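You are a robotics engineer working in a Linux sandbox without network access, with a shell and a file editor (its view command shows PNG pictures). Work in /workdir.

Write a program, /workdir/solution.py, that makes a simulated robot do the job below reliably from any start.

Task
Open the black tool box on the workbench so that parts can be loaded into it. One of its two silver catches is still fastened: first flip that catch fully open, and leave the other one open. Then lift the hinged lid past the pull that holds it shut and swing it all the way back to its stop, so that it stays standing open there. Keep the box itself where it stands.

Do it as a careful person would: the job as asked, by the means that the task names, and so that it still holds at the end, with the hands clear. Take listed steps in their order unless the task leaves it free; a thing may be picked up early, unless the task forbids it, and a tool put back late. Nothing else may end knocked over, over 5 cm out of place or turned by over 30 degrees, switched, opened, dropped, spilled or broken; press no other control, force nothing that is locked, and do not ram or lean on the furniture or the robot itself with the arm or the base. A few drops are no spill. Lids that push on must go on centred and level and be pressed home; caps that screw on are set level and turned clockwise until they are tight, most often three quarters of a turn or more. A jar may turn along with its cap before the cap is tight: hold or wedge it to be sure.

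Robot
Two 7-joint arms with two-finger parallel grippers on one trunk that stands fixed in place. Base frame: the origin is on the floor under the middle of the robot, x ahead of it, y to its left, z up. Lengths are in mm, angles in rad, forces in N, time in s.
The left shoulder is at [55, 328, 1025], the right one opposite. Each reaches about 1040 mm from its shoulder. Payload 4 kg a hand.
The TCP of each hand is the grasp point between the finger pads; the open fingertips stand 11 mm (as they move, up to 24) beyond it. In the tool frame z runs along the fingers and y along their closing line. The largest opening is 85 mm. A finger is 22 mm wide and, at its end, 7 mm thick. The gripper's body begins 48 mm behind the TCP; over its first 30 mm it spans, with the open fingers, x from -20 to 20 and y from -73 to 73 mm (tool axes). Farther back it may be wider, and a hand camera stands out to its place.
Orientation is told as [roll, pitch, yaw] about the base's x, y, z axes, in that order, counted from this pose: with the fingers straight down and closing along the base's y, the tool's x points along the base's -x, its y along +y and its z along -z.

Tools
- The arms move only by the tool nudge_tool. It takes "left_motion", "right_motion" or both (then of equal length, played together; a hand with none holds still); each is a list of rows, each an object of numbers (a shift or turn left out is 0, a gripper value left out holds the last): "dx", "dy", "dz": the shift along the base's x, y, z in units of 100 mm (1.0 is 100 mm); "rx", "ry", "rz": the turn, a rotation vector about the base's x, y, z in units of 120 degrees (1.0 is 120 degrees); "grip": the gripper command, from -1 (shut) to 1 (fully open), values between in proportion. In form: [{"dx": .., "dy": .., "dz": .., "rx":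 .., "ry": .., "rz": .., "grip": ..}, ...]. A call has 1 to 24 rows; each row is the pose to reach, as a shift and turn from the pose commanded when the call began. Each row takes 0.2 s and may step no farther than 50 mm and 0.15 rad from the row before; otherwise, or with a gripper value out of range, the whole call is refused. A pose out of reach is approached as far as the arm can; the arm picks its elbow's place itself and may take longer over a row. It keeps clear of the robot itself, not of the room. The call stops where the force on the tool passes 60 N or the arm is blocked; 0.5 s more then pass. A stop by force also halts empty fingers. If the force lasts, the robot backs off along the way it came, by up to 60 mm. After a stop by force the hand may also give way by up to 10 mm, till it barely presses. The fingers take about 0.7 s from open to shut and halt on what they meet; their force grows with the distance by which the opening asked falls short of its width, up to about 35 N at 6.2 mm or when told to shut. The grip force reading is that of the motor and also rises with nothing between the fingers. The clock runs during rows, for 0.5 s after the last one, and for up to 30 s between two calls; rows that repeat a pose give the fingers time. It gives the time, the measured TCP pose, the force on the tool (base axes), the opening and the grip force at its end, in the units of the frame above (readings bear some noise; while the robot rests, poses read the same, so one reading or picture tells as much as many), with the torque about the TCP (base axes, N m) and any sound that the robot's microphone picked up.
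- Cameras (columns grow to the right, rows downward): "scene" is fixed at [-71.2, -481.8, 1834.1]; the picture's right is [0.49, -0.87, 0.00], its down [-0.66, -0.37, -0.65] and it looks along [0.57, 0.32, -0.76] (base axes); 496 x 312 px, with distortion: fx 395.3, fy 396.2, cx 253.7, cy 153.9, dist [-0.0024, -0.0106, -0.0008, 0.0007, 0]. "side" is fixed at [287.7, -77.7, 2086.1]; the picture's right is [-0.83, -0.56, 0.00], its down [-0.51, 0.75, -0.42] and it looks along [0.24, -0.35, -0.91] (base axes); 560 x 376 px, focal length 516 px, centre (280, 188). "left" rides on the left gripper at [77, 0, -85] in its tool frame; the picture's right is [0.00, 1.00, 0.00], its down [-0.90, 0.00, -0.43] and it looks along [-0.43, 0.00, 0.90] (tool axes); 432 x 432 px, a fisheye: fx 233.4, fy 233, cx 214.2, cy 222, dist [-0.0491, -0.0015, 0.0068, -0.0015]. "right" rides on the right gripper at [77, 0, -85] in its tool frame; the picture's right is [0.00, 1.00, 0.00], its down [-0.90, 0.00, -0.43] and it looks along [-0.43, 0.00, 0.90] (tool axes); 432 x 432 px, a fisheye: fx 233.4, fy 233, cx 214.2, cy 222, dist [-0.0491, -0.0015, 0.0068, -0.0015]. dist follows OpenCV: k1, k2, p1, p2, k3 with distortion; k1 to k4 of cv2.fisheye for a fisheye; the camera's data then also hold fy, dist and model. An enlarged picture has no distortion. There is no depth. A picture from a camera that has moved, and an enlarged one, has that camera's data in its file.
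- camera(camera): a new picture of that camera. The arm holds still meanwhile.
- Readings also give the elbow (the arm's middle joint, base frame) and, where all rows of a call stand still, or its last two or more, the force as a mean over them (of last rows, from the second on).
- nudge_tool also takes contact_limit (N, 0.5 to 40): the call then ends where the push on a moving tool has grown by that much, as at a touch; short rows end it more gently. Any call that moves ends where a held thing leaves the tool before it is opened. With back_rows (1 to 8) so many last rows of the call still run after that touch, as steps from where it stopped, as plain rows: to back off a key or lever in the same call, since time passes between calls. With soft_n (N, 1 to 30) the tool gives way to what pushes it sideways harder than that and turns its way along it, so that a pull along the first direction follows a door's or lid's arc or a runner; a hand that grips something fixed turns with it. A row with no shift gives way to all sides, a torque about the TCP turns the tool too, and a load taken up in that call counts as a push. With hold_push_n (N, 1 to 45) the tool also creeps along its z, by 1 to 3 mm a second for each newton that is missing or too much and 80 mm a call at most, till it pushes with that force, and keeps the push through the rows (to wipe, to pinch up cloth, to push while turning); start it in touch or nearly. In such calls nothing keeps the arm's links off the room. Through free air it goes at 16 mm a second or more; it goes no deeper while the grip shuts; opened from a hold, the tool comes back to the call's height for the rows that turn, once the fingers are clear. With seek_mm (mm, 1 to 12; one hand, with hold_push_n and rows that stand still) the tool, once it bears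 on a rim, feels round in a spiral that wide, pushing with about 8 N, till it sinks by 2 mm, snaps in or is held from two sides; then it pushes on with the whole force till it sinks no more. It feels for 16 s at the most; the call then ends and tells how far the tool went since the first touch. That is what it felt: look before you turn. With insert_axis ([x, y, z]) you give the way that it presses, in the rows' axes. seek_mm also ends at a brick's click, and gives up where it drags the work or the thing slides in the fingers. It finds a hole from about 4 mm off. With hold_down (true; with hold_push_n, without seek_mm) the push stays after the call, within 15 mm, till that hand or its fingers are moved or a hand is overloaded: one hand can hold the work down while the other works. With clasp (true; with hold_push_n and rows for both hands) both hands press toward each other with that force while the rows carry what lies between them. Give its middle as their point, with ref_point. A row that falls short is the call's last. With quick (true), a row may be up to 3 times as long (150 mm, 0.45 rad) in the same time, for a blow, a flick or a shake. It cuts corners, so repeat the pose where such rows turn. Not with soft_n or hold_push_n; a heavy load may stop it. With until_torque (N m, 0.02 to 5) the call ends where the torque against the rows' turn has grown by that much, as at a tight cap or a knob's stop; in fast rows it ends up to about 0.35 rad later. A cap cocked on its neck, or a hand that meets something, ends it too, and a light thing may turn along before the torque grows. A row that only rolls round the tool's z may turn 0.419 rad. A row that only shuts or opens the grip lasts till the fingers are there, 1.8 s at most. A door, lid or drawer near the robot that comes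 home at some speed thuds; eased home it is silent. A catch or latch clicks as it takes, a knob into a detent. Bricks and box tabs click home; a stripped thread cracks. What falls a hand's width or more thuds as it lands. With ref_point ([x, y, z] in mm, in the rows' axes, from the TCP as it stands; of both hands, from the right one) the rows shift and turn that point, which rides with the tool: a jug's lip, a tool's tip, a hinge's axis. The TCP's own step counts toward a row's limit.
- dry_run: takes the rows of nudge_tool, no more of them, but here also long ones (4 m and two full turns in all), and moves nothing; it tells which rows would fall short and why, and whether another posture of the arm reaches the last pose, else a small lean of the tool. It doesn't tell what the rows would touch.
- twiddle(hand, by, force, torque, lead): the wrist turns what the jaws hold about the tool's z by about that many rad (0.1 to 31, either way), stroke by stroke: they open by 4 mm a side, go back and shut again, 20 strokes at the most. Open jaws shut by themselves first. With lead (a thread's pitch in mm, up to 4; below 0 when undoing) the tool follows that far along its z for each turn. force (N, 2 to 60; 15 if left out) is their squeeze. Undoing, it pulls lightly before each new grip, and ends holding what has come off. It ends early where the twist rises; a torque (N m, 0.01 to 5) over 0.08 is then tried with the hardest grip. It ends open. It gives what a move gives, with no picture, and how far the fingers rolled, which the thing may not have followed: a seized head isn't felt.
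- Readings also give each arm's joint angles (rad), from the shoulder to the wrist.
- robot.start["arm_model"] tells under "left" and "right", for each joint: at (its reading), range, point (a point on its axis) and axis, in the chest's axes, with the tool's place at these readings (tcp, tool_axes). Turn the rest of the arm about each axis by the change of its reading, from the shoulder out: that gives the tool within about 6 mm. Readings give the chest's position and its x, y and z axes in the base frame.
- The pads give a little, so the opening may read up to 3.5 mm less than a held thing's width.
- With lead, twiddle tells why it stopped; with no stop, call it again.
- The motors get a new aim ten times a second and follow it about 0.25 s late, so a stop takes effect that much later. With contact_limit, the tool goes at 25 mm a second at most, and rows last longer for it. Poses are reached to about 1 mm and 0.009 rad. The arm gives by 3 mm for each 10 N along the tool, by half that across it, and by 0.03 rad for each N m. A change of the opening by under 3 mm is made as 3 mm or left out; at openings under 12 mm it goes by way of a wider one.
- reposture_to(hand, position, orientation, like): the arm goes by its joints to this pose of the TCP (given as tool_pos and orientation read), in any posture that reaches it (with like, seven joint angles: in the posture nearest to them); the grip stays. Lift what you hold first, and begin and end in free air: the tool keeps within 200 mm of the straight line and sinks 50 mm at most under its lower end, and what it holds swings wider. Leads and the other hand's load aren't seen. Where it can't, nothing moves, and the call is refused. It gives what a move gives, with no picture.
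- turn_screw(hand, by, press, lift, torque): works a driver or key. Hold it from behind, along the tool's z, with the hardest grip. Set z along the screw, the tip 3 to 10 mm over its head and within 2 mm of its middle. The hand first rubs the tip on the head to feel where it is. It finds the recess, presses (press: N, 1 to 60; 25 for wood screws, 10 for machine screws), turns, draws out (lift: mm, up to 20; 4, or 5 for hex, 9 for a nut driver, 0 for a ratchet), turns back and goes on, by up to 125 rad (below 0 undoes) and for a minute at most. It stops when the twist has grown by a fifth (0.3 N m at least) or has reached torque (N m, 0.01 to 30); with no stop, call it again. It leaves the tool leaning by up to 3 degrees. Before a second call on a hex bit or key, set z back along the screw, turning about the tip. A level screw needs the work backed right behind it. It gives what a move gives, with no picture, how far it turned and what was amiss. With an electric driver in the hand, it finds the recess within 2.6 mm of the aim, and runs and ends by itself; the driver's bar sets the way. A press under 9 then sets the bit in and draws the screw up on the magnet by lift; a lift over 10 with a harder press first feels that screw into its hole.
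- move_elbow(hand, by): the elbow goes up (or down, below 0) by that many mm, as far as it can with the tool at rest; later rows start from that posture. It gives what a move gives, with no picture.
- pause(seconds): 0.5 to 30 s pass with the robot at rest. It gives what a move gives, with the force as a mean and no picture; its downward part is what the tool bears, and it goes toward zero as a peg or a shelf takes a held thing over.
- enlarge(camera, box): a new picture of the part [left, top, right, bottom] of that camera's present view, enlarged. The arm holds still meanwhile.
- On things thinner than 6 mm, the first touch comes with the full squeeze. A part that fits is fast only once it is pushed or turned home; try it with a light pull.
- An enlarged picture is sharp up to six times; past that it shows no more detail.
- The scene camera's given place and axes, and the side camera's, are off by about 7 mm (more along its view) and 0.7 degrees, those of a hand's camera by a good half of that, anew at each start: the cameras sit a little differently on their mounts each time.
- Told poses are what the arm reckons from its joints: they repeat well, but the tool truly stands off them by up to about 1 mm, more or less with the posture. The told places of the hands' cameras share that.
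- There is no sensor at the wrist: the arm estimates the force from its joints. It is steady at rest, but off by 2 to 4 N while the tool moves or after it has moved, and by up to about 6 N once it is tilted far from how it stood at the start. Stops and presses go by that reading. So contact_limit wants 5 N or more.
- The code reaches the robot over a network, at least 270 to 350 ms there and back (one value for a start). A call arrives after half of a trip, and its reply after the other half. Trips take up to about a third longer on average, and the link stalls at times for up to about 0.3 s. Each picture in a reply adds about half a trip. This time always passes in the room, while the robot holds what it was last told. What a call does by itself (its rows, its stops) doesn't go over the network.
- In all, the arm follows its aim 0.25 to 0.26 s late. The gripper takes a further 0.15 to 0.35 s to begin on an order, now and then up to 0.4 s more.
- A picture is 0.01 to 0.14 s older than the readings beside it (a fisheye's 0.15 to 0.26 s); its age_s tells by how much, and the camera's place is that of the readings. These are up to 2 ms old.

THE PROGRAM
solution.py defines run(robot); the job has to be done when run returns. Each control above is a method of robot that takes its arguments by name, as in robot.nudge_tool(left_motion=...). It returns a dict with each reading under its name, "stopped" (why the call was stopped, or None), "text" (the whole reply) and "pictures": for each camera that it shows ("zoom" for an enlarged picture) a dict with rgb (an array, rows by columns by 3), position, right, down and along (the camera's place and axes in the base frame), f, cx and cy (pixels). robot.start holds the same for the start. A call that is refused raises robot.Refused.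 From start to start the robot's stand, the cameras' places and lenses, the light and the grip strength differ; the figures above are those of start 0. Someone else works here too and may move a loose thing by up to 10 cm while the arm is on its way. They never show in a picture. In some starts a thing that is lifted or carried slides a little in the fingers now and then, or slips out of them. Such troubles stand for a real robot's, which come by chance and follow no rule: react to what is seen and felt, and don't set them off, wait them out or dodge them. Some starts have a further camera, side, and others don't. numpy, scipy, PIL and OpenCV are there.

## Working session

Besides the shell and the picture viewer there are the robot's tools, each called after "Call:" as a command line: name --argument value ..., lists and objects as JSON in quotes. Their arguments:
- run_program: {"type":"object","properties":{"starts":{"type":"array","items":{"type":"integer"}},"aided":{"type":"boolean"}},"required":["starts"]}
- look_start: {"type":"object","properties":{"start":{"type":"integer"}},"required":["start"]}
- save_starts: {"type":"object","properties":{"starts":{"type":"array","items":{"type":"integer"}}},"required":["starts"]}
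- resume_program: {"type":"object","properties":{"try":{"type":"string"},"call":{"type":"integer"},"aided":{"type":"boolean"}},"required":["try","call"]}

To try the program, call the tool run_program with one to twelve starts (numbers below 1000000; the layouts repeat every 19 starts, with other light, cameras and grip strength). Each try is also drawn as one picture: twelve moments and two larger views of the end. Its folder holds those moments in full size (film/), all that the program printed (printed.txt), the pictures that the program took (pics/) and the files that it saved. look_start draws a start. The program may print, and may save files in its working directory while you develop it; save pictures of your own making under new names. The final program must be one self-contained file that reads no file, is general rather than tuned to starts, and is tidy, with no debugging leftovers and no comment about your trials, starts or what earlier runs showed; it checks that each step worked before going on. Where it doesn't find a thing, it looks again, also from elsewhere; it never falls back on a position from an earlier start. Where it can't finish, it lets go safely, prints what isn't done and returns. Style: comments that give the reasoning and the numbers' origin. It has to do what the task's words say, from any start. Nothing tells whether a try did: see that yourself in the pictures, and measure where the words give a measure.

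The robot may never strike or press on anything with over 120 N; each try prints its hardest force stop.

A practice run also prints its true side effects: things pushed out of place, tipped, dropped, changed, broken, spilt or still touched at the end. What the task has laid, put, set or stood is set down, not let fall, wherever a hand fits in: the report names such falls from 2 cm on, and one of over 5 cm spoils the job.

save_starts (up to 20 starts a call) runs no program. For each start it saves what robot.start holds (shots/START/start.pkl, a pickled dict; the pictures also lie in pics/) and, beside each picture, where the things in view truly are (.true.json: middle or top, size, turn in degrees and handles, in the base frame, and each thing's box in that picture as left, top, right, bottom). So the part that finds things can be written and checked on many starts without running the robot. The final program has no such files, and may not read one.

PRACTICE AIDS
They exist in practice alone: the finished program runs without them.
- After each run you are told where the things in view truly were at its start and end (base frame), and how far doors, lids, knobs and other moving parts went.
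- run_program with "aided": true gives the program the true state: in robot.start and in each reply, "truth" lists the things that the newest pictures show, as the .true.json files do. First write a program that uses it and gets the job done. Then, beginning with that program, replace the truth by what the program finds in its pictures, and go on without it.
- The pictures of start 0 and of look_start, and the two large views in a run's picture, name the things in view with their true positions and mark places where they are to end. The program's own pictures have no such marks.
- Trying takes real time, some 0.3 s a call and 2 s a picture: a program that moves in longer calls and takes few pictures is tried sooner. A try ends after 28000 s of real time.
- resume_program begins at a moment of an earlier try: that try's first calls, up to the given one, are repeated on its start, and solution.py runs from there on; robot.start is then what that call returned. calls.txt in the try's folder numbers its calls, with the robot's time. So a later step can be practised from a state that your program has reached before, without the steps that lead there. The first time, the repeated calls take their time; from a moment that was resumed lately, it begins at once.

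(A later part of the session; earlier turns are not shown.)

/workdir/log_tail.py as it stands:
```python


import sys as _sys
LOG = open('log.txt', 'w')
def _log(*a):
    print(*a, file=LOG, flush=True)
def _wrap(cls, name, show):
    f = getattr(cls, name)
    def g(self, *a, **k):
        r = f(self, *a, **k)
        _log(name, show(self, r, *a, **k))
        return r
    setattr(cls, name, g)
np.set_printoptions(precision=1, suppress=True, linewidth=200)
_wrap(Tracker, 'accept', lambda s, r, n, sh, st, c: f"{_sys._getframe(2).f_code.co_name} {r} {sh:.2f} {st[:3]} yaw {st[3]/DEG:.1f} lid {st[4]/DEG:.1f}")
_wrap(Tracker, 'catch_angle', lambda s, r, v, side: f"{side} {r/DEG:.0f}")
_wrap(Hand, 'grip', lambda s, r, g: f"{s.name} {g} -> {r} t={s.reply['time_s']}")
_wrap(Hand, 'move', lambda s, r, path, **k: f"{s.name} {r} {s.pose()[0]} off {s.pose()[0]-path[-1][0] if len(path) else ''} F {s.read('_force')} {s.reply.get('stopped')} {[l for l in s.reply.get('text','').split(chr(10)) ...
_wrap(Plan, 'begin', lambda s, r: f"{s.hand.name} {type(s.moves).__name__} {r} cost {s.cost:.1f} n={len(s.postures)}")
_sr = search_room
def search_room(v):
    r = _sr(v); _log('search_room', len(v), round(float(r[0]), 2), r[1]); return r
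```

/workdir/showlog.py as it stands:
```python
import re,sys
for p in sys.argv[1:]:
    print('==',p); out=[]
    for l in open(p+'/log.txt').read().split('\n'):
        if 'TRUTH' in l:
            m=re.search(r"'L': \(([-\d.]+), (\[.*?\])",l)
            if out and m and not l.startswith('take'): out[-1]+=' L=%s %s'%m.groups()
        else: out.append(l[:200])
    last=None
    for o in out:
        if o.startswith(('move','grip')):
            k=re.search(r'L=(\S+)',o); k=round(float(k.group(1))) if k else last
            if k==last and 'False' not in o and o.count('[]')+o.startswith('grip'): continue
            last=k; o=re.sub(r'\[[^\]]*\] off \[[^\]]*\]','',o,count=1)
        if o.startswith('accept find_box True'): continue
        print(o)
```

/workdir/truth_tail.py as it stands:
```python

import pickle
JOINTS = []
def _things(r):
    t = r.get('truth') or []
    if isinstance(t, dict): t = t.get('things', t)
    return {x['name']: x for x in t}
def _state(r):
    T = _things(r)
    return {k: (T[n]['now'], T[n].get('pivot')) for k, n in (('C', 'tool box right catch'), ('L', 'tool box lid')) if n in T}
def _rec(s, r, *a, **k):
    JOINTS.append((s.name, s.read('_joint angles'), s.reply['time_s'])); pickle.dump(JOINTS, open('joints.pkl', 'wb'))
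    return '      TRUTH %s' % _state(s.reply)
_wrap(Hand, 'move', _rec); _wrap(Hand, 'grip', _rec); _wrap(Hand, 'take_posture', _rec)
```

Call:
run_program --starts '[22,23,24,25,26,27,41,48,63,85,120,137]'

```text
start 22: the program ran to its end; ended at 155 s after 56 calls; force stops 0; side effects: none; picture: runs/022_start22/film.png
truly, at the start (base frame, mm): tool box right catch middle [489.0, -572.0, 953.0], turned to -0.0 degrees (shut 0.0, open 90.0); tool box lid middle [599.0, -460.0, 970.0], turned to -0.0 degrees (shut 0.0, open 105.0); glue bottle cap middle [410.0, 350.0, 960.0], turned 90.0 degrees; wood glue bottle middle [410.0, 350.0, 875.0], turned 90.0 degrees; wood scrap middle [454.0, 228.0, 808.0], turned 150.0 degrees; steel parts dish middle [470.0, 215.0, 816.0], turned 180.0 degrees; wood scrap middle [488.0, 227.0, 808.0], turned -160.0 degrees; wood scrap middle [455.0, 200.0, 808.0], turned -175.0 degrees; glue dish middle [540.0, 330.0, 813.0], turned 180.0 degrees; wood scrap middle [484.0, 199.0, 809.0], turned -105.0 degrees; hand brush middle [525.0, 100.0, 839.0], turned 180.0 degrees; tool box left catch middle [436.0, -348.0, 901.0], turned to 90.0 degrees (shut 0.0, open 90.0); glue cup middle [615.0, 370.0, 825.0], turned 180.0 degrees; drill direction switch middle [474.0, -44.0, 964.0], slid to 4.0 (shut -4.0, open 4.0); cordless drill middle [481.0, -40.0, 936.0], turned 0.0 degrees; drill trigger middle [502.0, -40.0, 952.0], slid to -0.0 (shut 0.0, open 9.0)
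truly, at the end (base frame, mm): tool box right catch middle [435.0, -573.0, 901.0], turned to 90.0 degrees (shut 0.0, open 90.0); tool box lid middle [773.0, -461.0, 1020.0], turned to 105.0 degrees (shut 0.0, open 105.0); tool box left catch middle [435.0, -349.0, 901.0], turned to 90.0 degrees (shut 0.0, open 90.0); drill direction switch middle [474.0, -44.0, 964.0], slid to 4.0 (shut -4.0, open 4.0); cordless drill middle [481.0, -40.0, 936.0], turned 0.0 degrees; drill chuck middle [577.0, -40.0, 996.0], turned to -0.0 degrees (shut 0.0, open 360.0); drill battery middle [480.0, -40.0, 823.0], turned 0.0 degrees; hand brush middle [525.0, 100.0, 839.0], turned 180.0 degrees; tool box middle [598.0, -461.0, 865.0], turned -90.0 degrees
truly, parts that move: tool box right catch turns from 0 (shut) to 90 (open) degrees: -0 at the start, -0 to 90 on the way, 90 at the end; tool box lid turns from 0 (shut) to 105 (open) degrees: -0 at the start, -0 to 105 on the way, 105 at the end; tool box left catch turns from 0 (shut) to 90 (open) degrees: 90 at the start, 90 to 90 on the way, 90 at the end; drill direction switch slides from -4 (shut) to 4 (open) mm: 4 at the start, 4 to 4 on the way, 4 at the end; drill trigger slides from 0 (shut) to 9 (open) mm: -0 at the start, -0 to -0 on the way, -0 at the end; spare bar clamp release tab turns from 0 (shut) to 18 (open) degrees: -0 at the start, -0 to -0 on the way, -0 at the end; drill chuck turns from 0 (shut) to 360 (open) degrees: -0 at the start, -0 to -0 on the way, -0 at the end
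Done: both catches are open and the lid stands at 105 degrees.

start 23: the program ran to its end; ended at 168 s after 61 calls; force stops 0; side effects: none; picture: runs/022_start23/film.png
truly, at the start (base frame, mm): tool box right catch middle [821.0, -58.0, 953.0], turned to -0.0 degrees (shut 0.0, open 90.0); tool box lid middle [820.0, 98.0, 970.0], turned to -0.0 degrees (shut 0.0, open 105.0); drill direction switch middle [437.0, 304.0, 964.0], slid to 4.0 (shut -4.0, open 4.0); cordless drill middle [439.0, 312.0, 936.0], turned 45.0 degrees; drill chuck middle [507.0, 380.0, 996.0], turned to -0.0 degrees (shut 0.0, open 360.0)
truly, at the end (base frame, mm): tool box right catch middle [783.0, -97.0, 901.0], turned to 90.0 degrees (shut 0.0, open 90.0); tool box lid middle [944.0, 220.0, 1020.0], turned to 105.0 degrees (shut 0.0, open 105.0); tool box left catch middle [625.0, 62.0, 901.0], turned to 90.0 degrees (shut 0.0, open 90.0); drill direction switch middle [437.0, 304.0, 964.0], slid to 4.0 (shut -4.0, open 4.0); drill chuck middle [507.0, 380.0, 996.0], turned to -0.0 degrees (shut 0.0, open 360.0); drill trigger middle [454.0, 327.0, 952.0], slid to -0.0 (shut 0.0, open 9.0); cordless drill middle [439.0, 312.0, 936.0], turned 45.0 degrees; aluminium ruler middle [1022.0, -194.0, 801.0], turned -132.0 degrees; short video lamp middle [638.0, -680.0, 793.0], turned -135.0 degrees; tool box middle [820.0, 97.0, 865.0], turned -45.0 degrees
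truly, parts that move: tool box right catch turns from 0 (shut) to 90 (open) degrees: -0 at the start, -0 to 90 on the way, 90 at the end; tool box lid turns from 0 (shut) to 105 (open) degrees: -0 at the start, -0 to 105 on the way, 105 at the end; drill direction switch slides from -4 (shut) to 4 (open) mm: 4 at the start, 4 to 4 on the way, 4 at the end; drill chuck turns from 0 (shut) to 360 (open) degrees: -0 at the start, -0 to -0 on the way, -0 at the end; tool box left catch turns from 0 (shut) to 90 (open) degrees: 90 at the start, 90 to 90 on the way, 90 at the end; drill trigger slides from 0 (shut) to 9 (open) mm: -0 at the start, -0 to -0 on the way, -0 at the end; spare bar clamp release tab turns from 0 (shut) to 18 (open) degrees: -0 at the start, -0 to -0 on the way, -0 at the end
Done: both catches are open and the lid stands at 105 degrees.

start 24: the program ran to its end; ended at 166 s after 61 calls; force stops 0; side effects: none; picture: runs/022_start24/film.png
truly, at the start (base frame, mm): tool box right catch middle [857.0, -23.0, 953.0], turned to -0.0 degrees (shut 0.0, open 90.0); tool box lid middle [855.0, 134.0, 970.0], turned to -0.0 degrees (shut 0.0, open 105.0); drill direction switch middle [473.0, 340.0, 964.0], slid to 4.0 (shut -4.0, open 4.0); cordless drill middle [474.0, 347.0, 936.0], turned 45.0 degrees; drill trigger middle [490.0, 362.0, 952.0], slid to -0.0 (shut 0.0, open 9.0); drill chuck middle [542.0, 415.0, 996.0], turned to -0.0 degrees (shut 0.0, open 360.0)
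truly, at the end (base frame, mm): tool box right catch middle [818.0, -62.0, 901.0], turned to 90.0 degrees (shut 0.0, open 90.0); tool box lid middle [979.0, 255.0, 1020.0], turned to 105.0 degrees (shut 0.0, open 105.0); tool box left catch middle [660.0, 96.0, 901.0], turned to 90.0 degrees (shut 0.0, open 90.0); drill direction switch middle [473.0, 340.0, 964.0], slid to 4.0 (shut -4.0, open 4.0); drill chuck middle [542.0, 415.0, 996.0], turned to -0.0 degrees (shut 0.0, open 360.0); drill trigger middle [490.0, 362.0, 952.0], slid to -0.0 (shut 0.0, open 9.0); cordless drill middle [474.0, 347.0, 936.0], turned 45.0 degrees; aluminium ruler middle [1057.0, -159.0, 801.0], turned -132.0 degrees; short video lamp middle [673.0, -645.0, 793.0], turned -135.0 degrees; tool box middle [855.0, 132.0, 865.0], turned -45.0 degrees
truly, parts that move: tool box right catch turns from 0 (shut) to 90 (open) degrees: -0 at the start, -0 to 90 on the way, 90 at the end; tool box lid turns from 0 (shut) to 105 (open) degrees: -0 at the start, -0 to 105 on the way, 105 at the end; drill direction switch slides from -4 (shut) to 4 (open) mm: 4 at the start, 4 to 4 on the way, 4 at the end; drill trigger slides from 0 (shut) to 9 (open) mm: -0 at the start, -0 to -0 on the way, -0 at the end; drill chuck turns from 0 (shut) to 360 (open) degrees: -0 at the start, -0 to -0 on the way, -0 at the end; tool box left catch turns from 0 (shut) to 90 (open) degrees: 90 at the start, 90 to 90 on the way, 90 at the end; spare bar clamp release tab turns from 0 (shut) to 18 (open) degrees: -0 at the start, -0 to -0 on the way, -0 at the end
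Done: both catches are open and the lid stands at 104 degrees.

start 25: the program ran to its end; ended at 174 s after 61 calls; force stops 0; side effects: none; picture: runs/022_start25/film.png
truly, at the start (base frame, mm): tool box right catch middle [489.0, -572.0, 953.0], turned to -0.0 degrees (shut 0.0, open 90.0); tool box lid middle [599.0, -460.0, 970.0], turned to -0.0 degrees (shut 0.0, open 105.0); glue bottle cap middle [410.0, 350.0, 960.0], turned 90.0 degrees; wood glue bottle middle [410.0, 350.0, 875.0], turned 90.0 degrees; wood scrap middle [454.0, 228.0, 808.0], turned 150.0 degrees; steel parts dish middle [470.0, 215.0, 816.0], turned 180.0 degrees; wood scrap middle [488.0, 227.0, 808.0], turned -160.0 degrees; wood scrap middle [455.0, 200.0, 808.0], turned -175.0 degrees; glue dish middle [540.0, 330.0, 813.0], turned 180.0 degrees; wood scrap middle [484.0, 199.0, 809.0], turned -105.0 degrees; tool box left catch middle [436.0, -348.0, 901.0], turned to 90.0 degrees (shut 0.0, open 90.0); hand brush middle [525.0, 100.0, 839.0], turned 180.0 degrees; glue cup middle [615.0, 370.0, 825.0], turned 180.0 degrees; drill direction switch middle [474.0, -44.0, 964.0], slid to 4.0 (shut -4.0, open 4.0); cordless drill middle [481.0, -40.0, 936.0], turned 0.0 degrees; drill trigger middle [502.0, -40.0, 952.0], slid to -0.0 (shut 0.0, open 9.0)
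truly, at the end (base frame, mm): tool box right catch middle [436.0, -572.0, 901.0], turned to 90.0 degrees (shut 0.0, open 90.0); tool box lid middle [775.0, -460.0, 1020.0], turned to 105.0 degrees (shut 0.0, open 105.0); tool box left catch middle [437.0, -348.0, 901.0], turned to 90.0 degrees (shut 0.0, open 90.0); drill direction switch middle [474.0, -44.0, 964.0], slid to 4.0 (shut -4.0, open 4.0); cordless drill middle [481.0, -40.0, 936.0], turned 0.0 degrees; drill trigger middle [502.0, -40.0, 952.0], slid to -0.0 (shut 0.0, open 9.0); drill chuck middle [577.0, -40.0, 996.0], turned to -0.0 degrees (shut 0.0, open 360.0); drill battery middle [480.0, -40.0, 823.0], turned 0.0 degrees; hand brush middle [525.0, 100.0, 839.0], turned 180.0 degrees; tool box middle [600.0, -460.0, 865.0], turned -90.0 degrees
truly, parts that move: tool box right catch turns from 0 (shut) to 90 (open) degrees: -0 at the start, -0 to 90 on the way, 90 at the end; tool box lid turns from 0 (shut) to 105 (open) degrees: -0 at the start, -0 to 105 on the way, 105 at the end; tool box left catch turns from 0 (shut) to 90 (open) degrees: 90 at the start, 90 to 90 on the way, 90 at the end; drill direction switch slides from -4 (shut) to 4 (open) mm: 4 at the start, 4 to 4 on the way, 4 at the end; drill trigger slides from 0 (shut) to 9 (open) mm: -0 at the start, -0 to -0 on the way, -0 at the end; spare bar clamp release tab turns from 0 (shut) to 18 (open) degrees: -0 at the start, -0 to -0 on the way, -0 at the end; drill chuck turns from 0 (shut) to 360 (open) degrees: -0 at the start, -0 to -0 on the way, -0 at the end
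Done: both catches are open and the lid stands at 106 degrees.

start 26: the program ran to its end; ended at 164 s after 61 calls; force stops 0; side effects: none; picture: runs/022_start26/film.png
truly, at the start (base frame, mm): tool box right catch middle [821.0, -58.0, 953.0], turned to -0.0 degrees (shut 0.0, open 90.0); tool box lid middle [820.0, 98.0, 970.0], turned to -0.0 degrees (shut 0.0, open 105.0); drill direction switch middle [437.0, 304.0, 964.0], slid to 4.0 (shut -4.0, open 4.0); cordless drill middle [439.0, 312.0, 936.0], turned 45.0 degrees; drill chuck middle [507.0, 380.0, 996.0], turned to -0.0 degrees (shut 0.0, open 360.0)
truly, at the end (base frame, mm): tool box right catch middle [784.0, -96.0, 901.0], turned to 90.0 degrees (shut 0.0, open 90.0); tool box lid middle [944.0, 222.0, 1020.0], turned to 105.0 degrees (shut 0.0, open 105.0); tool box left catch middle [625.0, 63.0, 901.0], turned to 90.0 degrees (shut 0.0, open 90.0); drill direction switch middle [437.0, 304.0, 964.0], slid to 4.0 (shut -4.0, open 4.0); drill chuck middle [507.0, 380.0, 996.0], turned to -0.0 degrees (shut 0.0, open 360.0); drill trigger middle [454.0, 327.0, 952.0], slid to -0.0 (shut 0.0, open 9.0); cordless drill middle [439.0, 312.0, 936.0], turned 45.0 degrees; aluminium ruler middle [1022.0, -194.0, 801.0], turned -132.0 degrees; short video lamp middle [638.0, -680.0, 793.0], turned -135.0 degrees; tool box middle [820.0, 99.0, 865.0], turned -45.0 degrees
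truly, parts that move: tool box right catch turns from 0 (shut) to 90 (open) degrees: -0 at the start, -0 to 90 on the way, 90 at the end; tool box lid turns from 0 (shut) to 105 (open) degrees: -0 at the start, -0 to 105 on the way, 105 at the end; drill direction switch slides from -4 (shut) to 4 (open) mm: 4 at the start, 4 to 4 on the way, 4 at the end; drill chuck turns from 0 (shut) to 360 (open) degrees: -0 at the start, -0 to -0 on the way, -0 at the end; tool box left catch turns from 0 (shut) to 90 (open) degrees: 90 at the start, 90 to 90 on the way, 90 at the end; drill trigger slides from 0 (shut) to 9 (open) mm: -0 at the start, -0 to -0 on the way, -0 at the end; spare bar clamp release tab turns from 0 (shut) to 18 (open) degrees: -0 at the start, -0 to -0 on the way, -0 at the end
Done: both catches are open and the lid stands at 105 degrees.

start 27: the program ran to its end; ended at 165 s after 61 calls; force stops 0; side effects: none; picture: runs/022_start27/film.png
truly, at the start (base frame, mm): tool box right catch middle [857.0, -23.0, 953.0], turned to -0.0 degrees (shut 0.0, open 90.0); tool box lid middle [855.0, 134.0, 970.0], turned to -0.0 degrees (shut 0.0, open 105.0); drill direction switch middle [473.0, 340.0, 964.0], slid to 4.0 (shut -4.0, open 4.0); cordless drill middle [474.0, 347.0, 936.0], turned 45.0 degrees; drill trigger middle [490.0, 362.0, 952.0], slid to -0.0 (shut 0.0, open 9.0); drill chuck middle [542.0, 415.0, 996.0], turned to -0.0 degrees (shut 0.0, open 360.0)
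truly, at the end (base frame, mm): tool box right catch middle [818.0, -62.0, 901.0], turned to 90.0 degrees (shut 0.0, open 90.0); tool box lid middle [979.0, 256.0, 1020.0], turned to 105.0 degrees (shut 0.0, open 105.0); tool box left catch middle [660.0, 97.0, 901.0], turned to 90.0 degrees (shut 0.0, open 90.0); drill direction switch middle [473.0, 340.0, 964.0], slid to 4.0 (shut -4.0, open 4.0); drill chuck middle [542.0, 415.0, 996.0], turned to -0.0 degrees (shut 0.0, open 360.0); drill trigger middle [490.0, 362.0, 952.0], slid to -0.0 (shut 0.0, open 9.0); cordless drill middle [474.0, 347.0, 936.0], turned 45.0 degrees; aluminium ruler middle [1057.0, -159.0, 801.0], turned -132.0 degrees; short video lamp middle [673.0, -645.0, 793.0], turned -135.0 degrees; tool box middle [855.0, 133.0, 865.0], turned -45.0 degrees
truly, parts that move: tool box right catch turns from 0 (shut) to 90 (open) degrees: -0 at the start, -0 to 90 on the way, 90 at the end; tool box lid turns from 0 (shut) to 105 (open) degrees: -0 at the start, -0 to 105 on the way, 105 at the end; drill direction switch slides from -4 (shut) to 4 (open) mm: 4 at the start, 4 to 4 on the way, 4 at the end; drill trigger slides from 0 (shut) to 9 (open) mm: -0 at the start, -0 to -0 on the way, -0 at the end; drill chuck turns from 0 (shut) to 360 (open) degrees: -0 at the start, -0 to -0 on the way, -0 at the end; tool box left catch turns from 0 (shut) to 90 (open) degrees: 90 at the start, 90 to 90 on the way, 90 at the end; spare bar clamp release tab turns from 0 (shut) to 18 (open) degrees: -0 at the start, -0 to -0 on the way, -0 at the end
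Done: both catches are open and the lid stands at 104 degrees.

start 41: the program ran to its end; ended at 178 s after 61 calls; force stops 0; side effects: none; picture: runs/022_start41/film.png
truly, at the start (base frame, mm): tool box right catch middle [489.0, -572.0, 953.0], turned to -0.0 degrees (shut 0.0, open 90.0); tool box lid middle [599.0, -460.0, 970.0], turned to -0.0 degrees (shut 0.0, open 105.0); glue bottle cap middle [410.0, 350.0, 960.0], turned 90.0 degrees; wood glue bottle middle [410.0, 350.0, 875.0], turned 90.0 degrees; wood scrap middle [454.0, 228.0, 808.0], turned 150.0 degrees; steel parts dish middle [470.0, 215.0, 816.0], turned 180.0 degrees; wood scrap middle [488.0, 227.0, 808.0], turned -160.0 degrees; wood scrap middle [455.0, 200.0, 808.0], turned -175.0 degrees; glue dish middle [540.0, 330.0, 813.0], turned 180.0 degrees; wood scrap middle [484.0, 199.0, 809.0], turned -105.0 degrees; tool box left catch middle [436.0, -348.0, 901.0], turned to 90.0 degrees (shut 0.0, open 90.0); hand brush middle [525.0, 100.0, 839.0], turned 180.0 degrees; glue cup middle [615.0, 370.0, 825.0], turned 180.0 degrees; drill direction switch middle [474.0, -44.0, 964.0], slid to 4.0 (shut -4.0, open 4.0); cordless drill middle [481.0, -40.0, 936.0], turned 0.0 degrees; drill trigger middle [502.0, -40.0, 952.0], slid to -0.0 (shut 0.0, open 9.0)
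truly, at the end (base frame, mm): tool box right catch middle [437.0, -573.0, 901.0], turned to 90.0 degrees (shut 0.0, open 90.0); tool box lid middle [774.0, -460.0, 1020.0], turned to 105.0 degrees (shut 0.0, open 105.0); tool box left catch middle [436.0, -349.0, 901.0], turned to 90.0 degrees (shut 0.0, open 90.0); drill direction switch middle [474.0, -44.0, 964.0], slid to 4.0 (shut -4.0, open 4.0); cordless drill middle [481.0, -40.0, 936.0], turned 0.0 degrees; drill trigger middle [502.0, -40.0, 952.0], slid to -0.0 (shut 0.0, open 9.0); drill chuck middle [577.0, -40.0, 996.0], turned to -0.0 degrees (shut 0.0, open 360.0); drill battery middle [480.0, -40.0, 823.0], turned 0.0 degrees; hand brush middle [525.0, 100.0, 839.0], turned 180.0 degrees; tool box middle [600.0, -461.0, 865.0], turned -90.0 degrees
truly, parts that move: tool box right catch turns from 0 (shut) to 90 (open) degrees: -0 at the start, -0 to 90 on the way, 90 at the end; tool box lid turns from 0 (shut) to 105 (open) degrees: -0 at the start, -0 to 105 on the way, 105 at the end; tool box left catch turns from 0 (shut) to 90 (open) degrees: 90 at the start, 90 to 90 on the way, 90 at the end; drill direction switch slides from -4 (shut) to 4 (open) mm: 4 at the start, 4 to 4 on the way, 4 at the end; drill trigger slides from 0 (shut) to 9 (open) mm: -0 at the start, -0 to -0 on the way, -0 at the end; spare bar clamp release tab turns from 0 (shut) to 18 (open) degrees: -0 at the start, -0 to -0 on the way, -0 at the end; drill chuck turns from 0 (shut) to 360 (open) degrees: -0 at the start, -0 to -0 on the way, -0 at the end
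Done: both catches are open and the lid stands at 105 degrees.

start 48: the program ran to its end; ended at 169 s after 61 calls; force stops 0; side effects: none; picture: runs/022_start48/film.png
truly, at the start (base frame, mm): tool box right catch middle [857.0, -23.0, 953.0], turned to -0.0 degrees (shut 0.0, open 90.0); tool box lid middle [855.0, 134.0, 970.0], turned to -0.0 degrees (shut 0.0, open 105.0); drill direction switch middle [473.0, 340.0, 964.0], slid to 4.0 (shut -4.0, open 4.0); cordless drill middle [474.0, 347.0, 936.0], turned 45.0 degrees; drill chuck middle [542.0, 415.0, 996.0], turned to -0.0 degrees (shut 0.0, open 360.0)
truly, at the end (base frame, mm): tool box right catch middle [819.0, -63.0, 901.0], turned to 90.0 degrees (shut 0.0, open 90.0); tool box lid middle [979.0, 256.0, 1020.0], turned to 105.0 degrees (shut 0.0, open 105.0); tool box left catch middle [660.0, 96.0, 901.0], turned to 90.0 degrees (shut 0.0, open 90.0); drill direction switch middle [473.0, 340.0, 964.0], slid to 4.0 (shut -4.0, open 4.0); drill chuck middle [542.0, 415.0, 996.0], turned to -0.0 degrees (shut 0.0, open 360.0); drill trigger middle [490.0, 362.0, 952.0], slid to -0.0 (shut 0.0, open 9.0); cordless drill middle [474.0, 347.0, 936.0], turned 45.0 degrees; aluminium ruler middle [1057.0, -159.0, 801.0], turned -132.0 degrees; short video lamp middle [673.0, -645.0, 793.0], turned -135.0 degrees; tool box middle [855.0, 132.0, 865.0], turned -45.0 degrees
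truly, parts that move: tool box right catch turns from 0 (shut) to 90 (open) degrees: -0 at the start, -0 to 90 on the way, 90 at the end; tool box lid turns from 0 (shut) to 105 (open) degrees: -0 at the start, -0 to 105 on the way, 105 at the end; drill direction switch slides from -4 (shut) to 4 (open) mm: 4 at the start, 4 to 4 on the way, 4 at the end; drill chuck turns from 0 (shut) to 360 (open) degrees: -0 at the start, -0 to -0 on the way, -0 at the end; tool box left catch turns from 0 (shut) to 90 (open) degrees: 90 at the start, 90 to 90 on the way, 90 at the end; drill trigger slides from 0 (shut) to 9 (open) mm: -0 at the start, -0 to -0 on the way, -0 at the end; spare bar clamp release tab turns from 0 (shut) to 18 (open) degrees: -0 at the start, -0 to -0 on the way, -0 at the end
Done: both catches are open and the lid stands at 105 degrees.

start 63: the program ran to its end; ended at 182 s after 61 calls; force stops 0; side effects: none; picture: runs/022_start63/film.png
truly, at the start (base frame, mm): tool box right catch middle [489.0, -572.0, 953.0], turned to -0.0 degrees (shut 0.0, open 90.0); tool box lid middle [599.0, -460.0, 970.0], turned to -0.0 degrees (shut 0.0, open 105.0); glue bottle cap middle [410.0, 350.0, 960.0], turned 90.0 degrees; wood glue bottle middle [410.0, 350.0, 875.0], turned 90.0 degrees; wood scrap middle [454.0, 228.0, 808.0], turned 150.0 degrees; steel parts dish middle [470.0, 215.0, 816.0], turned 180.0 degrees; wood scrap middle [488.0, 227.0, 808.0], turned -160.0 degrees; wood scrap middle [455.0, 200.0, 808.0], turned -175.0 degrees; glue dish middle [540.0, 330.0, 813.0], turned 180.0 degrees; wood scrap middle [484.0, 199.0, 809.0], turned -105.0 degrees; hand brush middle [525.0, 100.0, 839.0],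 turned 180.0 degrees; tool box left catch middle [436.0, -348.0, 901.0], turned to 90.0 degrees (shut 0.0, open 90.0); glue cup middle [615.0, 370.0, 825.0], turned 180.0 degrees; drill direction switch middle [474.0, -44.0, 964.0], slid to 4.0 (shut -4.0, open 4.0); cordless drill middle [481.0, -40.0, 936.0], turned 0.0 degrees; drill trigger middle [502.0, -40.0, 952.0], slid to -0.0 (shut 0.0, open 9.0)
truly, at the end (base frame, mm): tool box right catch middle [436.0, -572.0, 901.0], turned to 90.0 degrees (shut 0.0, open 90.0); tool box lid middle [774.0, -460.0, 1020.0], turned to 105.0 degrees (shut 0.0, open 105.0); tool box left catch middle [436.0, -348.0, 901.0], turned to 90.0 degrees (shut 0.0, open 90.0); drill direction switch middle [474.0, -44.0, 964.0], slid to 4.0 (shut -4.0, open 4.0); cordless drill middle [481.0, -40.0, 936.0], turned 0.0 degrees; drill trigger middle [502.0, -40.0, 952.0], slid to -0.0 (shut 0.0, open 9.0); drill chuck middle [577.0, -40.0, 996.0], turned to -0.0 degrees (shut 0.0, open 360.0); drill battery middle [480.0, -40.0, 823.0], turned 0.0 degrees; hand brush middle [525.0, 100.0, 839.0], turned 180.0 degrees; tool box middle [600.0, -460.0, 865.0], turned -90.0 degrees
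truly, parts that move: tool box right catch turns from 0 (shut) to 90 (open) degrees: -0 at the start, -0 to 90 on the way, 90 at the end; tool box lid turns from 0 (shut) to 105 (open) degrees: -0 at the start, -0 to 105 on the way, 105 at the end; tool box left catch turns from 0 (shut) to 90 (open) degrees: 90 at the start, 90 to 90 on the way, 90 at the end; drill direction switch slides from -4 (shut) to 4 (open) mm: 4 at the start, 4 to 4 on the way, 4 at the end; drill trigger slides from 0 (shut) to 9 (open) mm: -0 at the start, -0 to -0 on the way, -0 at the end; spare bar clamp release tab turns from 0 (shut) to 18 (open) degrees: -0 at the start, -0 to -0 on the way, -0 at the end; drill chuck turns from 0 (shut) to 360 (open) degrees: -0 at the start, -0 to -0 on the way, -0 at the end
Done: both catches are open and the lid stands at 105 degrees.

start 85: the program ran to its end; ended at 165 s after 61 calls; force stops 0; side effects: none; picture: runs/022_start85/film.png
truly, at the start (base frame, mm): tool box right catch middle [821.0, -58.0, 953.0], turned to -0.0 degrees (shut 0.0, open 90.0); tool box lid middle [820.0, 98.0, 970.0], turned to -0.0 degrees (shut 0.0, open 105.0); drill direction switch middle [437.0, 304.0, 964.0], slid to 4.0 (shut -4.0, open 4.0); cordless drill middle [439.0, 312.0, 936.0], turned 45.0 degrees; drill chuck middle [507.0, 380.0, 996.0], turned to -0.0 degrees (shut 0.0, open 360.0)
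truly, at the end (base frame, mm): tool box right catch middle [784.0, -97.0, 901.0], turned to 90.0 degrees (shut 0.0, open 90.0); tool box lid middle [944.0, 221.0, 1020.0], turned to 105.0 degrees (shut 0.0, open 105.0); tool box left catch middle [625.0, 61.0, 901.0], turned to 90.0 degrees (shut 0.0, open 90.0); drill direction switch middle [437.0, 304.0, 964.0], slid to 4.0 (shut -4.0, open 4.0); drill chuck middle [507.0, 380.0, 996.0], turned to -0.0 degrees (shut 0.0, open 360.0); drill trigger middle [454.0, 327.0, 952.0], slid to -0.0 (shut 0.0, open 9.0); cordless drill middle [439.0, 312.0, 936.0], turned 45.0 degrees; aluminium ruler middle [1022.0, -194.0, 801.0], turned -132.0 degrees; short video lamp middle [638.0, -680.0, 793.0], turned -135.0 degrees; tool box middle [820.0, 98.0, 865.0], turned -45.0 degrees
truly, parts that move: tool box right catch turns from 0 (shut) to 90 (open) degrees: -0 at the start, -0 to 90 on the way, 90 at the end; tool box lid turns from 0 (shut) to 105 (open) degrees: -0 at the start, -0 to 105 on the way, 105 at the end; drill direction switch slides from -4 (shut) to 4 (open) mm: 4 at the start, 4 to 4 on the way, 4 at the end; drill chuck turns from 0 (shut) to 360 (open) degrees: -0 at the start, -0 to -0 on the way, -0 at the end; tool box left catch turns from 0 (shut) to 90 (open) degrees: 90 at the start, 90 to 90 on the way, 90 at the end; drill trigger slides from 0 (shut) to 9 (open) mm: -0 at the start, -0 to -0 on the way, -0 at the end; spare bar clamp release tab turns from 0 (shut) to 18 (open) degrees: -0 at the start, -0 to -0 on the way, -0 at the end
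Done: both catches are open and the lid stands at 105 degrees.

start 120: the program ran to its end; ended at 172 s after 61 calls; force stops 0; side effects: none; picture: runs/022_start120/film.png
truly, at the start (base frame, mm): tool box right catch middle [490.0, -572.0, 953.0], turned to -0.0 degrees (shut 0.0, open 90.0); tool box lid middle [599.0, -460.0, 970.0], turned to -0.0 degrees (shut 0.0, open 105.0); glue bottle cap middle [410.0, 350.0, 960.0], turned 90.0 degrees; wood glue bottle middle [410.0, 350.0, 875.0], turned 90.0 degrees; short video lamp middle [-80.0, -882.0, 793.0], turned -180.0 degrees; wood scrap middle [454.0, 228.0, 808.0], turned 150.0 degrees; steel parts dish middle [470.0, 215.0, 816.0], turned -180.0 degrees; wood scrap middle [488.0, 227.0, 808.0], turned -160.0 degrees; wood scrap middle [455.0, 200.0, 808.0], turned -175.0 degrees; glue dish middle [540.0, 330.0, 813.0], turned -180.0 degrees; wood scrap middle [484.0, 199.0, 809.0], turned -105.0 degrees; hand brush middle [525.0, 100.0, 839.0], turned -180.0 degrees; glue cup middle [615.0, 370.0, 825.0], turned -180.0 degrees; drill direction switch middle [475.0, -44.0, 964.0], slid to 4.0 (shut -4.0, open 4.0); cordless drill middle [481.0, -40.0, 936.0], turned 0.0 degrees; drill trigger middle [503.0, -40.0, 952.0], slid to -0.0 (shut 0.0, open 9.0)
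truly, at the end (base frame, mm): tool box right catch middle [435.0, -570.0, 901.0], turned to 90.0 degrees (shut 0.0, open 90.0); tool box lid middle [774.0, -460.0, 1020.0], turned to 105.0 degrees (shut 0.0, open 105.0); tool box left catch middle [437.0, -346.0, 901.0], turned to 90.0 degrees (shut 0.0, open 90.0); drill direction switch middle [475.0, -44.0, 964.0], slid to 4.0 (shut -4.0, open 4.0); cordless drill middle [481.0, -40.0, 936.0], turned 0.0 degrees; drill trigger middle [503.0, -40.0, 952.0], slid to -0.0 (shut 0.0, open 9.0); drill chuck middle [577.0, -40.0, 996.0], turned to -0.0 degrees (shut 0.0, open 360.0); drill battery middle [480.0, -40.0, 823.0], turned 0.0 degrees; hand brush middle [525.0, 100.0, 839.0], turned -180.0 degrees; tool box middle [600.0, -459.0, 865.0], turned -90.0 degrees
truly, parts that move: tool box right catch turns from 0 (shut) to 90 (open) degrees: -0 at the start, -0 to 90 on the way, 90 at the end; tool box lid turns from 0 (shut) to 105 (open) degrees: -0 at the start, -0 to 105 on the way, 105 at the end; drill direction switch slides from -4 (shut) to 4 (open) mm: 4 at the start, 4 to 4 on the way, 4 at the end; drill trigger slides from 0 (shut) to 9 (open) mm: -0 at the start, -0 to -0 on the way, -0 at the end; tool box left catch turns from 0 (shut) to 90 (open) degrees: 90 at the start, 90 to 90 on the way, 90 at the end; spare bar clamp release tab turns from 0 (shut) to 18 (open) degrees: -0 at the start, -0 to -0 on the way, -0 at the end; drill chuck turns from 0 (shut) to 360 (open) degrees: -0 at the start, -0 to -0 on the way, -0 at the end
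Done: both catches are open and the lid stands at 104 degrees.

start 137: the program ran to its end; ended at 165 s after 61 calls; force stops 0; side effects: none; picture: runs/022_start137/film.png
truly, at the start (base frame, mm): tool box right catch middle [821.0, -58.0, 953.0], turned to -0.0 degrees (shut 0.0, open 90.0); tool box lid middle [820.0, 98.0, 970.0], turned to -0.0 degrees (shut 0.0, open 105.0); drill direction switch middle [437.0, 305.0, 964.0], slid to 4.0 (shut -4.0, open 4.0); cordless drill middle [439.0, 312.0, 936.0], turned 45.0 degrees; drill trigger middle [454.0, 327.0, 952.0], slid to -0.0 (shut 0.0, open 9.0); drill chuck middle [507.0, 380.0, 996.0], turned to -0.0 degrees (shut 0.0, open 360.0)
truly, at the end (base frame, mm): tool box right catch middle [783.0, -96.0, 901.0], turned to 90.0 degrees (shut 0.0, open 90.0); tool box lid middle [944.0, 221.0, 1020.0], turned to 105.0 degrees (shut 0.0, open 105.0); tool box left catch middle [625.0, 63.0, 901.0], turned to 90.0 degrees (shut 0.0, open 90.0); drill direction switch middle [437.0, 305.0, 964.0], slid to 4.0 (shut -4.0, open 4.0); drill chuck middle [507.0, 380.0, 996.0], turned to -0.0 degrees (shut 0.0, open 360.0); drill trigger middle [454.0, 327.0, 952.0], slid to -0.0 (shut 0.0, open 9.0); cordless drill middle [439.0, 312.0, 936.0], turned 45.0 degrees; aluminium ruler middle [1022.0, -194.0, 801.0], turned -132.0 degrees; short video lamp middle [638.0, -680.0, 793.0], turned -135.0 degrees; tool box middle [820.0, 98.0, 865.0], turned -45.0 degrees
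truly, parts that move: tool box right catch turns from 0 (shut) to 90 (open) degrees: -0 at the start, -0 to 90 on the way, 90 at the end; tool box lid turns from 0 (shut) to 105 (open) degrees: -0 at the start, -0 to 105 on the way, 105 at the end; drill direction switch slides from -4 (shut) to 4 (open) mm: 4 at the start, 4 to 4 on the way, 4 at the end; drill trigger slides from 0 (shut) to 9 (open) mm: -0 at the start, -0 to -0 on the way, -0 at the end; drill chuck turns from 0 (shut) to 360 (open) degrees: -0 at the start, -0 to -0 on the way, -0 at the end; tool box left catch turns from 0 (shut) to 90 (open) degrees: 90 at the start, 90 to 90 on the way, 90 at the end; spare bar clamp release tab turns from 0 (shut) to 18 (open) degrees: -0 at the start, -0 to -0 on the way, -0 at the end
Done: both catches are open and the lid stands at 105 degrees.
```

```bash
cd /workdir && tail -14 runs/022_start22/calls.txt; ls runs/022_start22/pics | grep png | tr '\n' ' '; python3 - <<'EOF'
from PIL import Image
import numpy as np,glob
fs=sorted(glob.glob('runs/022_start22/pics/*_left.png'))[-3:]
a=np.hstack([np.array(Image.open(f)) for f in fs]); a=(255*(a/255.)**.7).astype(np.uint8)
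Image.fromarray(a).save('/tmp/m.png'); print(fs)
EOF
```

```text
43 123.1 s nudge_tool
44 125.0 s nudge_tool
45 127.6 s nudge_tool
46 130.0 s nudge_tool
47 130.3 s camera
48 136.7 s nudge_tool
49 139.7 s nudge_tool
50 142.1 s nudge_tool
51 142.5 s camera
52 147.2 s nudge_tool
53 149.6 s nudge_tool
54 150.0 s camera
55 154.1 s nudge_tool
56 154.5 s camera
000_left.png 000_right.png 000_scene.png 000_side.png 003_scene.png 004_side.png 007_right.png 011_right.png 014_right.png 016_right.png 035_right.png 040_right.png 042_left.png 045_left.png 048_left.png 054_right.png 064_left.png 069_left.png 073_left.png 075_left.png ['runs/022_start22/pics/069_left.png', 'runs/022_start22/pics/073_left.png', 'runs/022_start22/pics/075_left.png']
```

View /tmp/m.png

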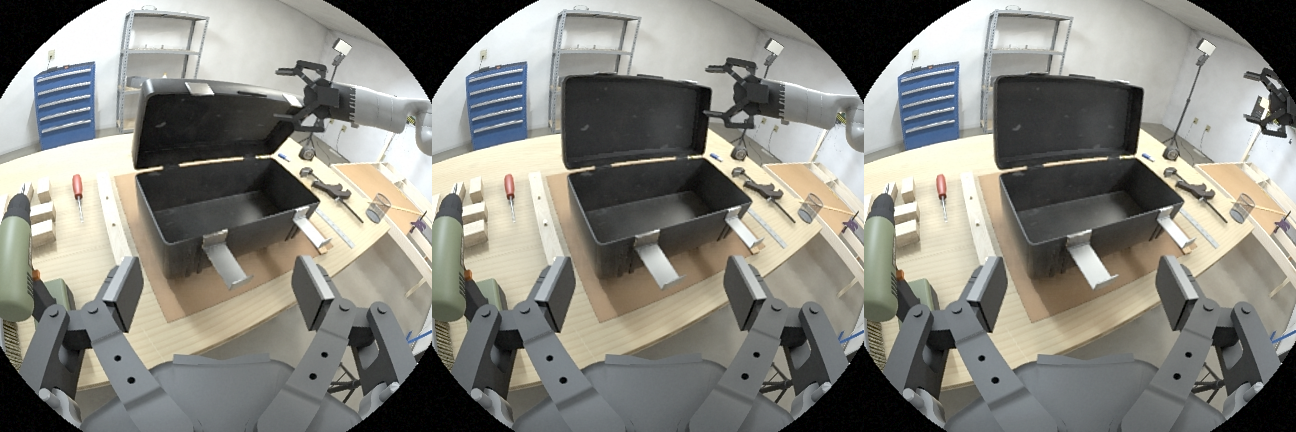

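```bash
cd /workdir && cat final.py log_tail.py truth_tail.py > solution.py
```

```text
(no output)
```

Call:
run_program --starts '[22]' --aided true

```text
start 22: the program ran to its end; ended at 161 s after 56 calls; force stops 0; side effects: none; picture: runs/023_start22/film.png
truly, at the start (base frame, mm): tool box right catch middle [489.0, -572.0, 953.0], turned to -0.0 degrees (shut 0.0, open 90.0); tool box lid middle [599.0, -460.0, 970.0], turned to -0.0 degrees (shut 0.0, open 105.0); glue bottle cap middle [410.0, 350.0, 960.0], turned 90.0 degrees; wood glue bottle middle [410.0, 350.0, 875.0], turned 90.0 degrees; wood scrap middle [454.0, 228.0, 808.0], turned 150.0 degrees; steel parts dish middle [470.0, 215.0, 816.0], turned 180.0 degrees; wood scrap middle [488.0, 227.0, 808.0], turned -160.0 degrees; wood scrap middle [455.0, 200.0, 808.0], turned -175.0 degrees; glue dish middle [540.0, 330.0, 813.0], turned 180.0 degrees; wood scrap middle [484.0, 199.0, 809.0], turned -105.0 degrees; hand brush middle [525.0, 100.0, 839.0], turned 180.0 degrees; tool box left catch middle [436.0, -348.0, 901.0], turned to 90.0 degrees (shut 0.0, open 90.0); glue cup middle [615.0, 370.0, 825.0], turned 180.0 degrees; drill direction switch middle [474.0, -44.0, 964.0], slid to 4.0 (shut -4.0, open 4.0); cordless drill middle [481.0, -40.0, 936.0], turned 0.0 degrees; drill trigger middle [502.0, -40.0, 952.0], slid to -0.0 (shut 0.0, open 9.0)
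truly, at the end (base frame, mm): tool box right catch middle [435.0, -573.0, 901.0], turned to 90.0 degrees (shut 0.0, open 90.0); tool box lid middle [773.0, -460.0, 1020.0], turned to 105.0 degrees (shut 0.0, open 105.0); tool box left catch middle [435.0, -349.0, 901.0], turned to 90.0 degrees (shut 0.0, open 90.0); drill direction switch middle [474.0, -44.0, 964.0], slid to 4.0 (shut -4.0, open 4.0); cordless drill middle [481.0, -40.0, 936.0], turned 0.0 degrees; drill chuck middle [577.0, -40.0, 996.0], turned to -0.0 degrees (shut 0.0, open 360.0); drill battery middle [480.0, -40.0, 823.0], turned 0.0 degrees; hand brush middle [525.0, 100.0, 839.0], turned 180.0 degrees; tool box middle [598.0, -461.0, 865.0], turned -90.0 degrees
truly, parts that move: tool box right catch turns from 0 (shut) to 90 (open) degrees: -0 at the start, -0 to 90 on the way, 90 at the end; tool box lid turns from 0 (shut) to 105 (open) degrees: -0 at the start, -0 to 105 on the way, 105 at the end; tool box left catch turns from 0 (shut) to 90 (open) degrees: 90 at the start, 90 to 90 on the way, 90 at the end; drill direction switch slides from -4 (shut) to 4 (open) mm: 4 at the start, 4 to 4 on the way, 4 at the end; drill trigger slides from 0 (shut) to 9 (open) mm: -0 at the start, -0 to -0 on the way, -0 at the end; spare bar clamp release tab turns from 0 (shut) to 18 (open) degrees: -0 at the start, -0 to -0 on the way, -0 at the end; drill chuck turns from 0 (shut) to 360 (open) degrees: -0 at the start, -0 to -0 on the way, -0 at the end
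Done: both catches are open and the lid stands at 105 degrees.
```

```bash
cd /workdir && grep -v "^grip\|^take" runs/023_start22/log.txt | tail -32 | cut -c1-150; grep -h -A3 "L=6[4-9]\|L=7[0-2]" <(python3 showlog.py runs/01[239]_* runs/02[01]_*) | grep "L=" | sed 's/.*L=//' | cut -d' ' -f1 | tr '\n' ' '
```

```text
move left True [ 440.5 -418.5  932.8] off [ 0.3  0.2 -0.3] F [-0.5  0.5  0.3] None []
move       TRUTH {'C': (90.0, [488.0, -573.0, 900.0]), 'L': (-0.0, [705.0, -460.0, 928.0])}
accept find_box False 0.53 [ 705.3 -460.5  927.6] yaw -0.1 lid 0.0
move left True [ 440.1 -418.6  933.1] off [-0.1  0.1 -0. ] F [-0.5  0.7  0.3] None []
move       TRUTH {'C': (90.0, [488.0, -573.0, 900.0]), 'L': (-0.0, [705.0, -460.0, 928.0])}
move left True [ 468.  -436.6  921.6] off [-0.3 -0.3 -0.1] F [ 0.1  0.2 -0.6] None []
move       TRUTH {'C': (90.0, [488.0, -573.0, 900.0]), 'L': (-0.0, [705.0, -460.0, 928.0])}
move left True [ 472.8 -436.1  972.5] off [-0.8  0.2 -0.7] F [-1.  -0.5 -2.8] None []
move       TRUTH {'C': (90.0, [488.0, -573.0, 900.0]), 'L': (12.3, [705.0, -460.0, 928.0])}
move right True [ 465.8 -548.3 1018.3] off [ 0.1 -0.3  0.3] F [-0.9  1.4 -0.3] None []
move       TRUTH {'C': (90.0, [488.0, -573.0, 900.0]), 'L': (12.2, [705.0, -460.0, 928.0])}
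move right True [ 524.9 -518.5  997. ] off [-0.4 -0.   0.7] F [-2.3  0.5 -0.2] None []
move       TRUTH {'C': (90.0, [488.0, -573.0, 900.0]), 'L': (12.2, [705.0, -460.0, 928.0])}
move right True [ 530.9 -519.  1029.1] off [-0.  -0.5 -0.2] F [-0.8  0.5 -3.8] None []
move       TRUTH {'C': (90.0, [488.0, -573.0, 900.0]), 'L': (18.1, [705.0, -460.0, 928.0])}
move left True [ 433.  -410.8  974.3] off [-0.4  0.4 -0.1] F [ 0.1  0.2 -1.1] None []
move       TRUTH {'C': (90.0, [488.0, -573.0, 900.0]), 'L': (18.1, [705.0, -460.0, 928.0])}
move left True [ 331.9 -220.6 1107.2] off [-0.   0.5  0.3] F [ 0.   0.6 -1.3] None []
move       TRUTH {'C': (90.0, [488.0, -573.0, 900.0]), 'L': (18.1, [705.0, -460.0, 928.0])}
move right True [ 650.3 -519.3 1157.3] off [ 0.1 -0.7  0.1] F [-1.5  1.1 -0.9] None []
move       TRUTH {'C': (90.0, [488.0, -573.0, 900.0]), 'L': (68.6, [705.0, -460.0, 928.0])}
move right True [ 617.8 -519.3 1142. ] off [-0.3 -0.7  1.1] F [-0.2  0.2 -0.8] None []
move       TRUTH {'C': (90.0, [488.0, -573.0, 900.0]), 'L': (68.6, [705.0, -460.0, 928.0])}
accept find_lid True 0.76 [ 704.7 -458.8  927.9] yaw 0.1 lid 53.4
move right True [ 655.8 -517.1 1159.6] off [-0.4 -0.   0. ] F [-1.2  0.2 -1.9] None []
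move       TRUTH {'C': (90.0, [488.0, -573.0, 900.0]), 'L': (72.0, [705.0, -460.0, 928.0])}
move right True [ 623.5 -518.1 1144.8] off [ 0.  -1.   0.5] F [ 0.1  0.9 -0.4] None []
move       TRUTH {'C': (90.0, [488.0, -573.0, 900.0]), 'L': (105.0, [704.0, -460.0, 928.0])}
accept find_lid True 0.88 [ 704.7 -460.9  927.2] yaw 0.2 lid 104.9
move right True [ 475.5 -665.6 1236.3] off [ 0.8  0.1 -0. ] F [-0.3  1.6 -1.2] None []
move       TRUTH {'C': (90.0, [488.0, -573.0, 900.0]), 'L': (105.0, [704.0, -460.0, 928.0])}
accept find_lid True 0.89 [ 704.9 -461.1  927. ] yaw 0.2 lid 105.0
68.6 68.6 68.6 68.6 64.6 56.3 67.0 68.6 68.6 68.2 104.0 68.6 103.7 105.0 68.3 103.9 105.0 68.1 65.4 56.1 70.5 104.8 65.7 55.8 67.6 103.1 64.7 54.3 66.3 56.1 68.2 64.7 54.4 66.7 103.8 
```

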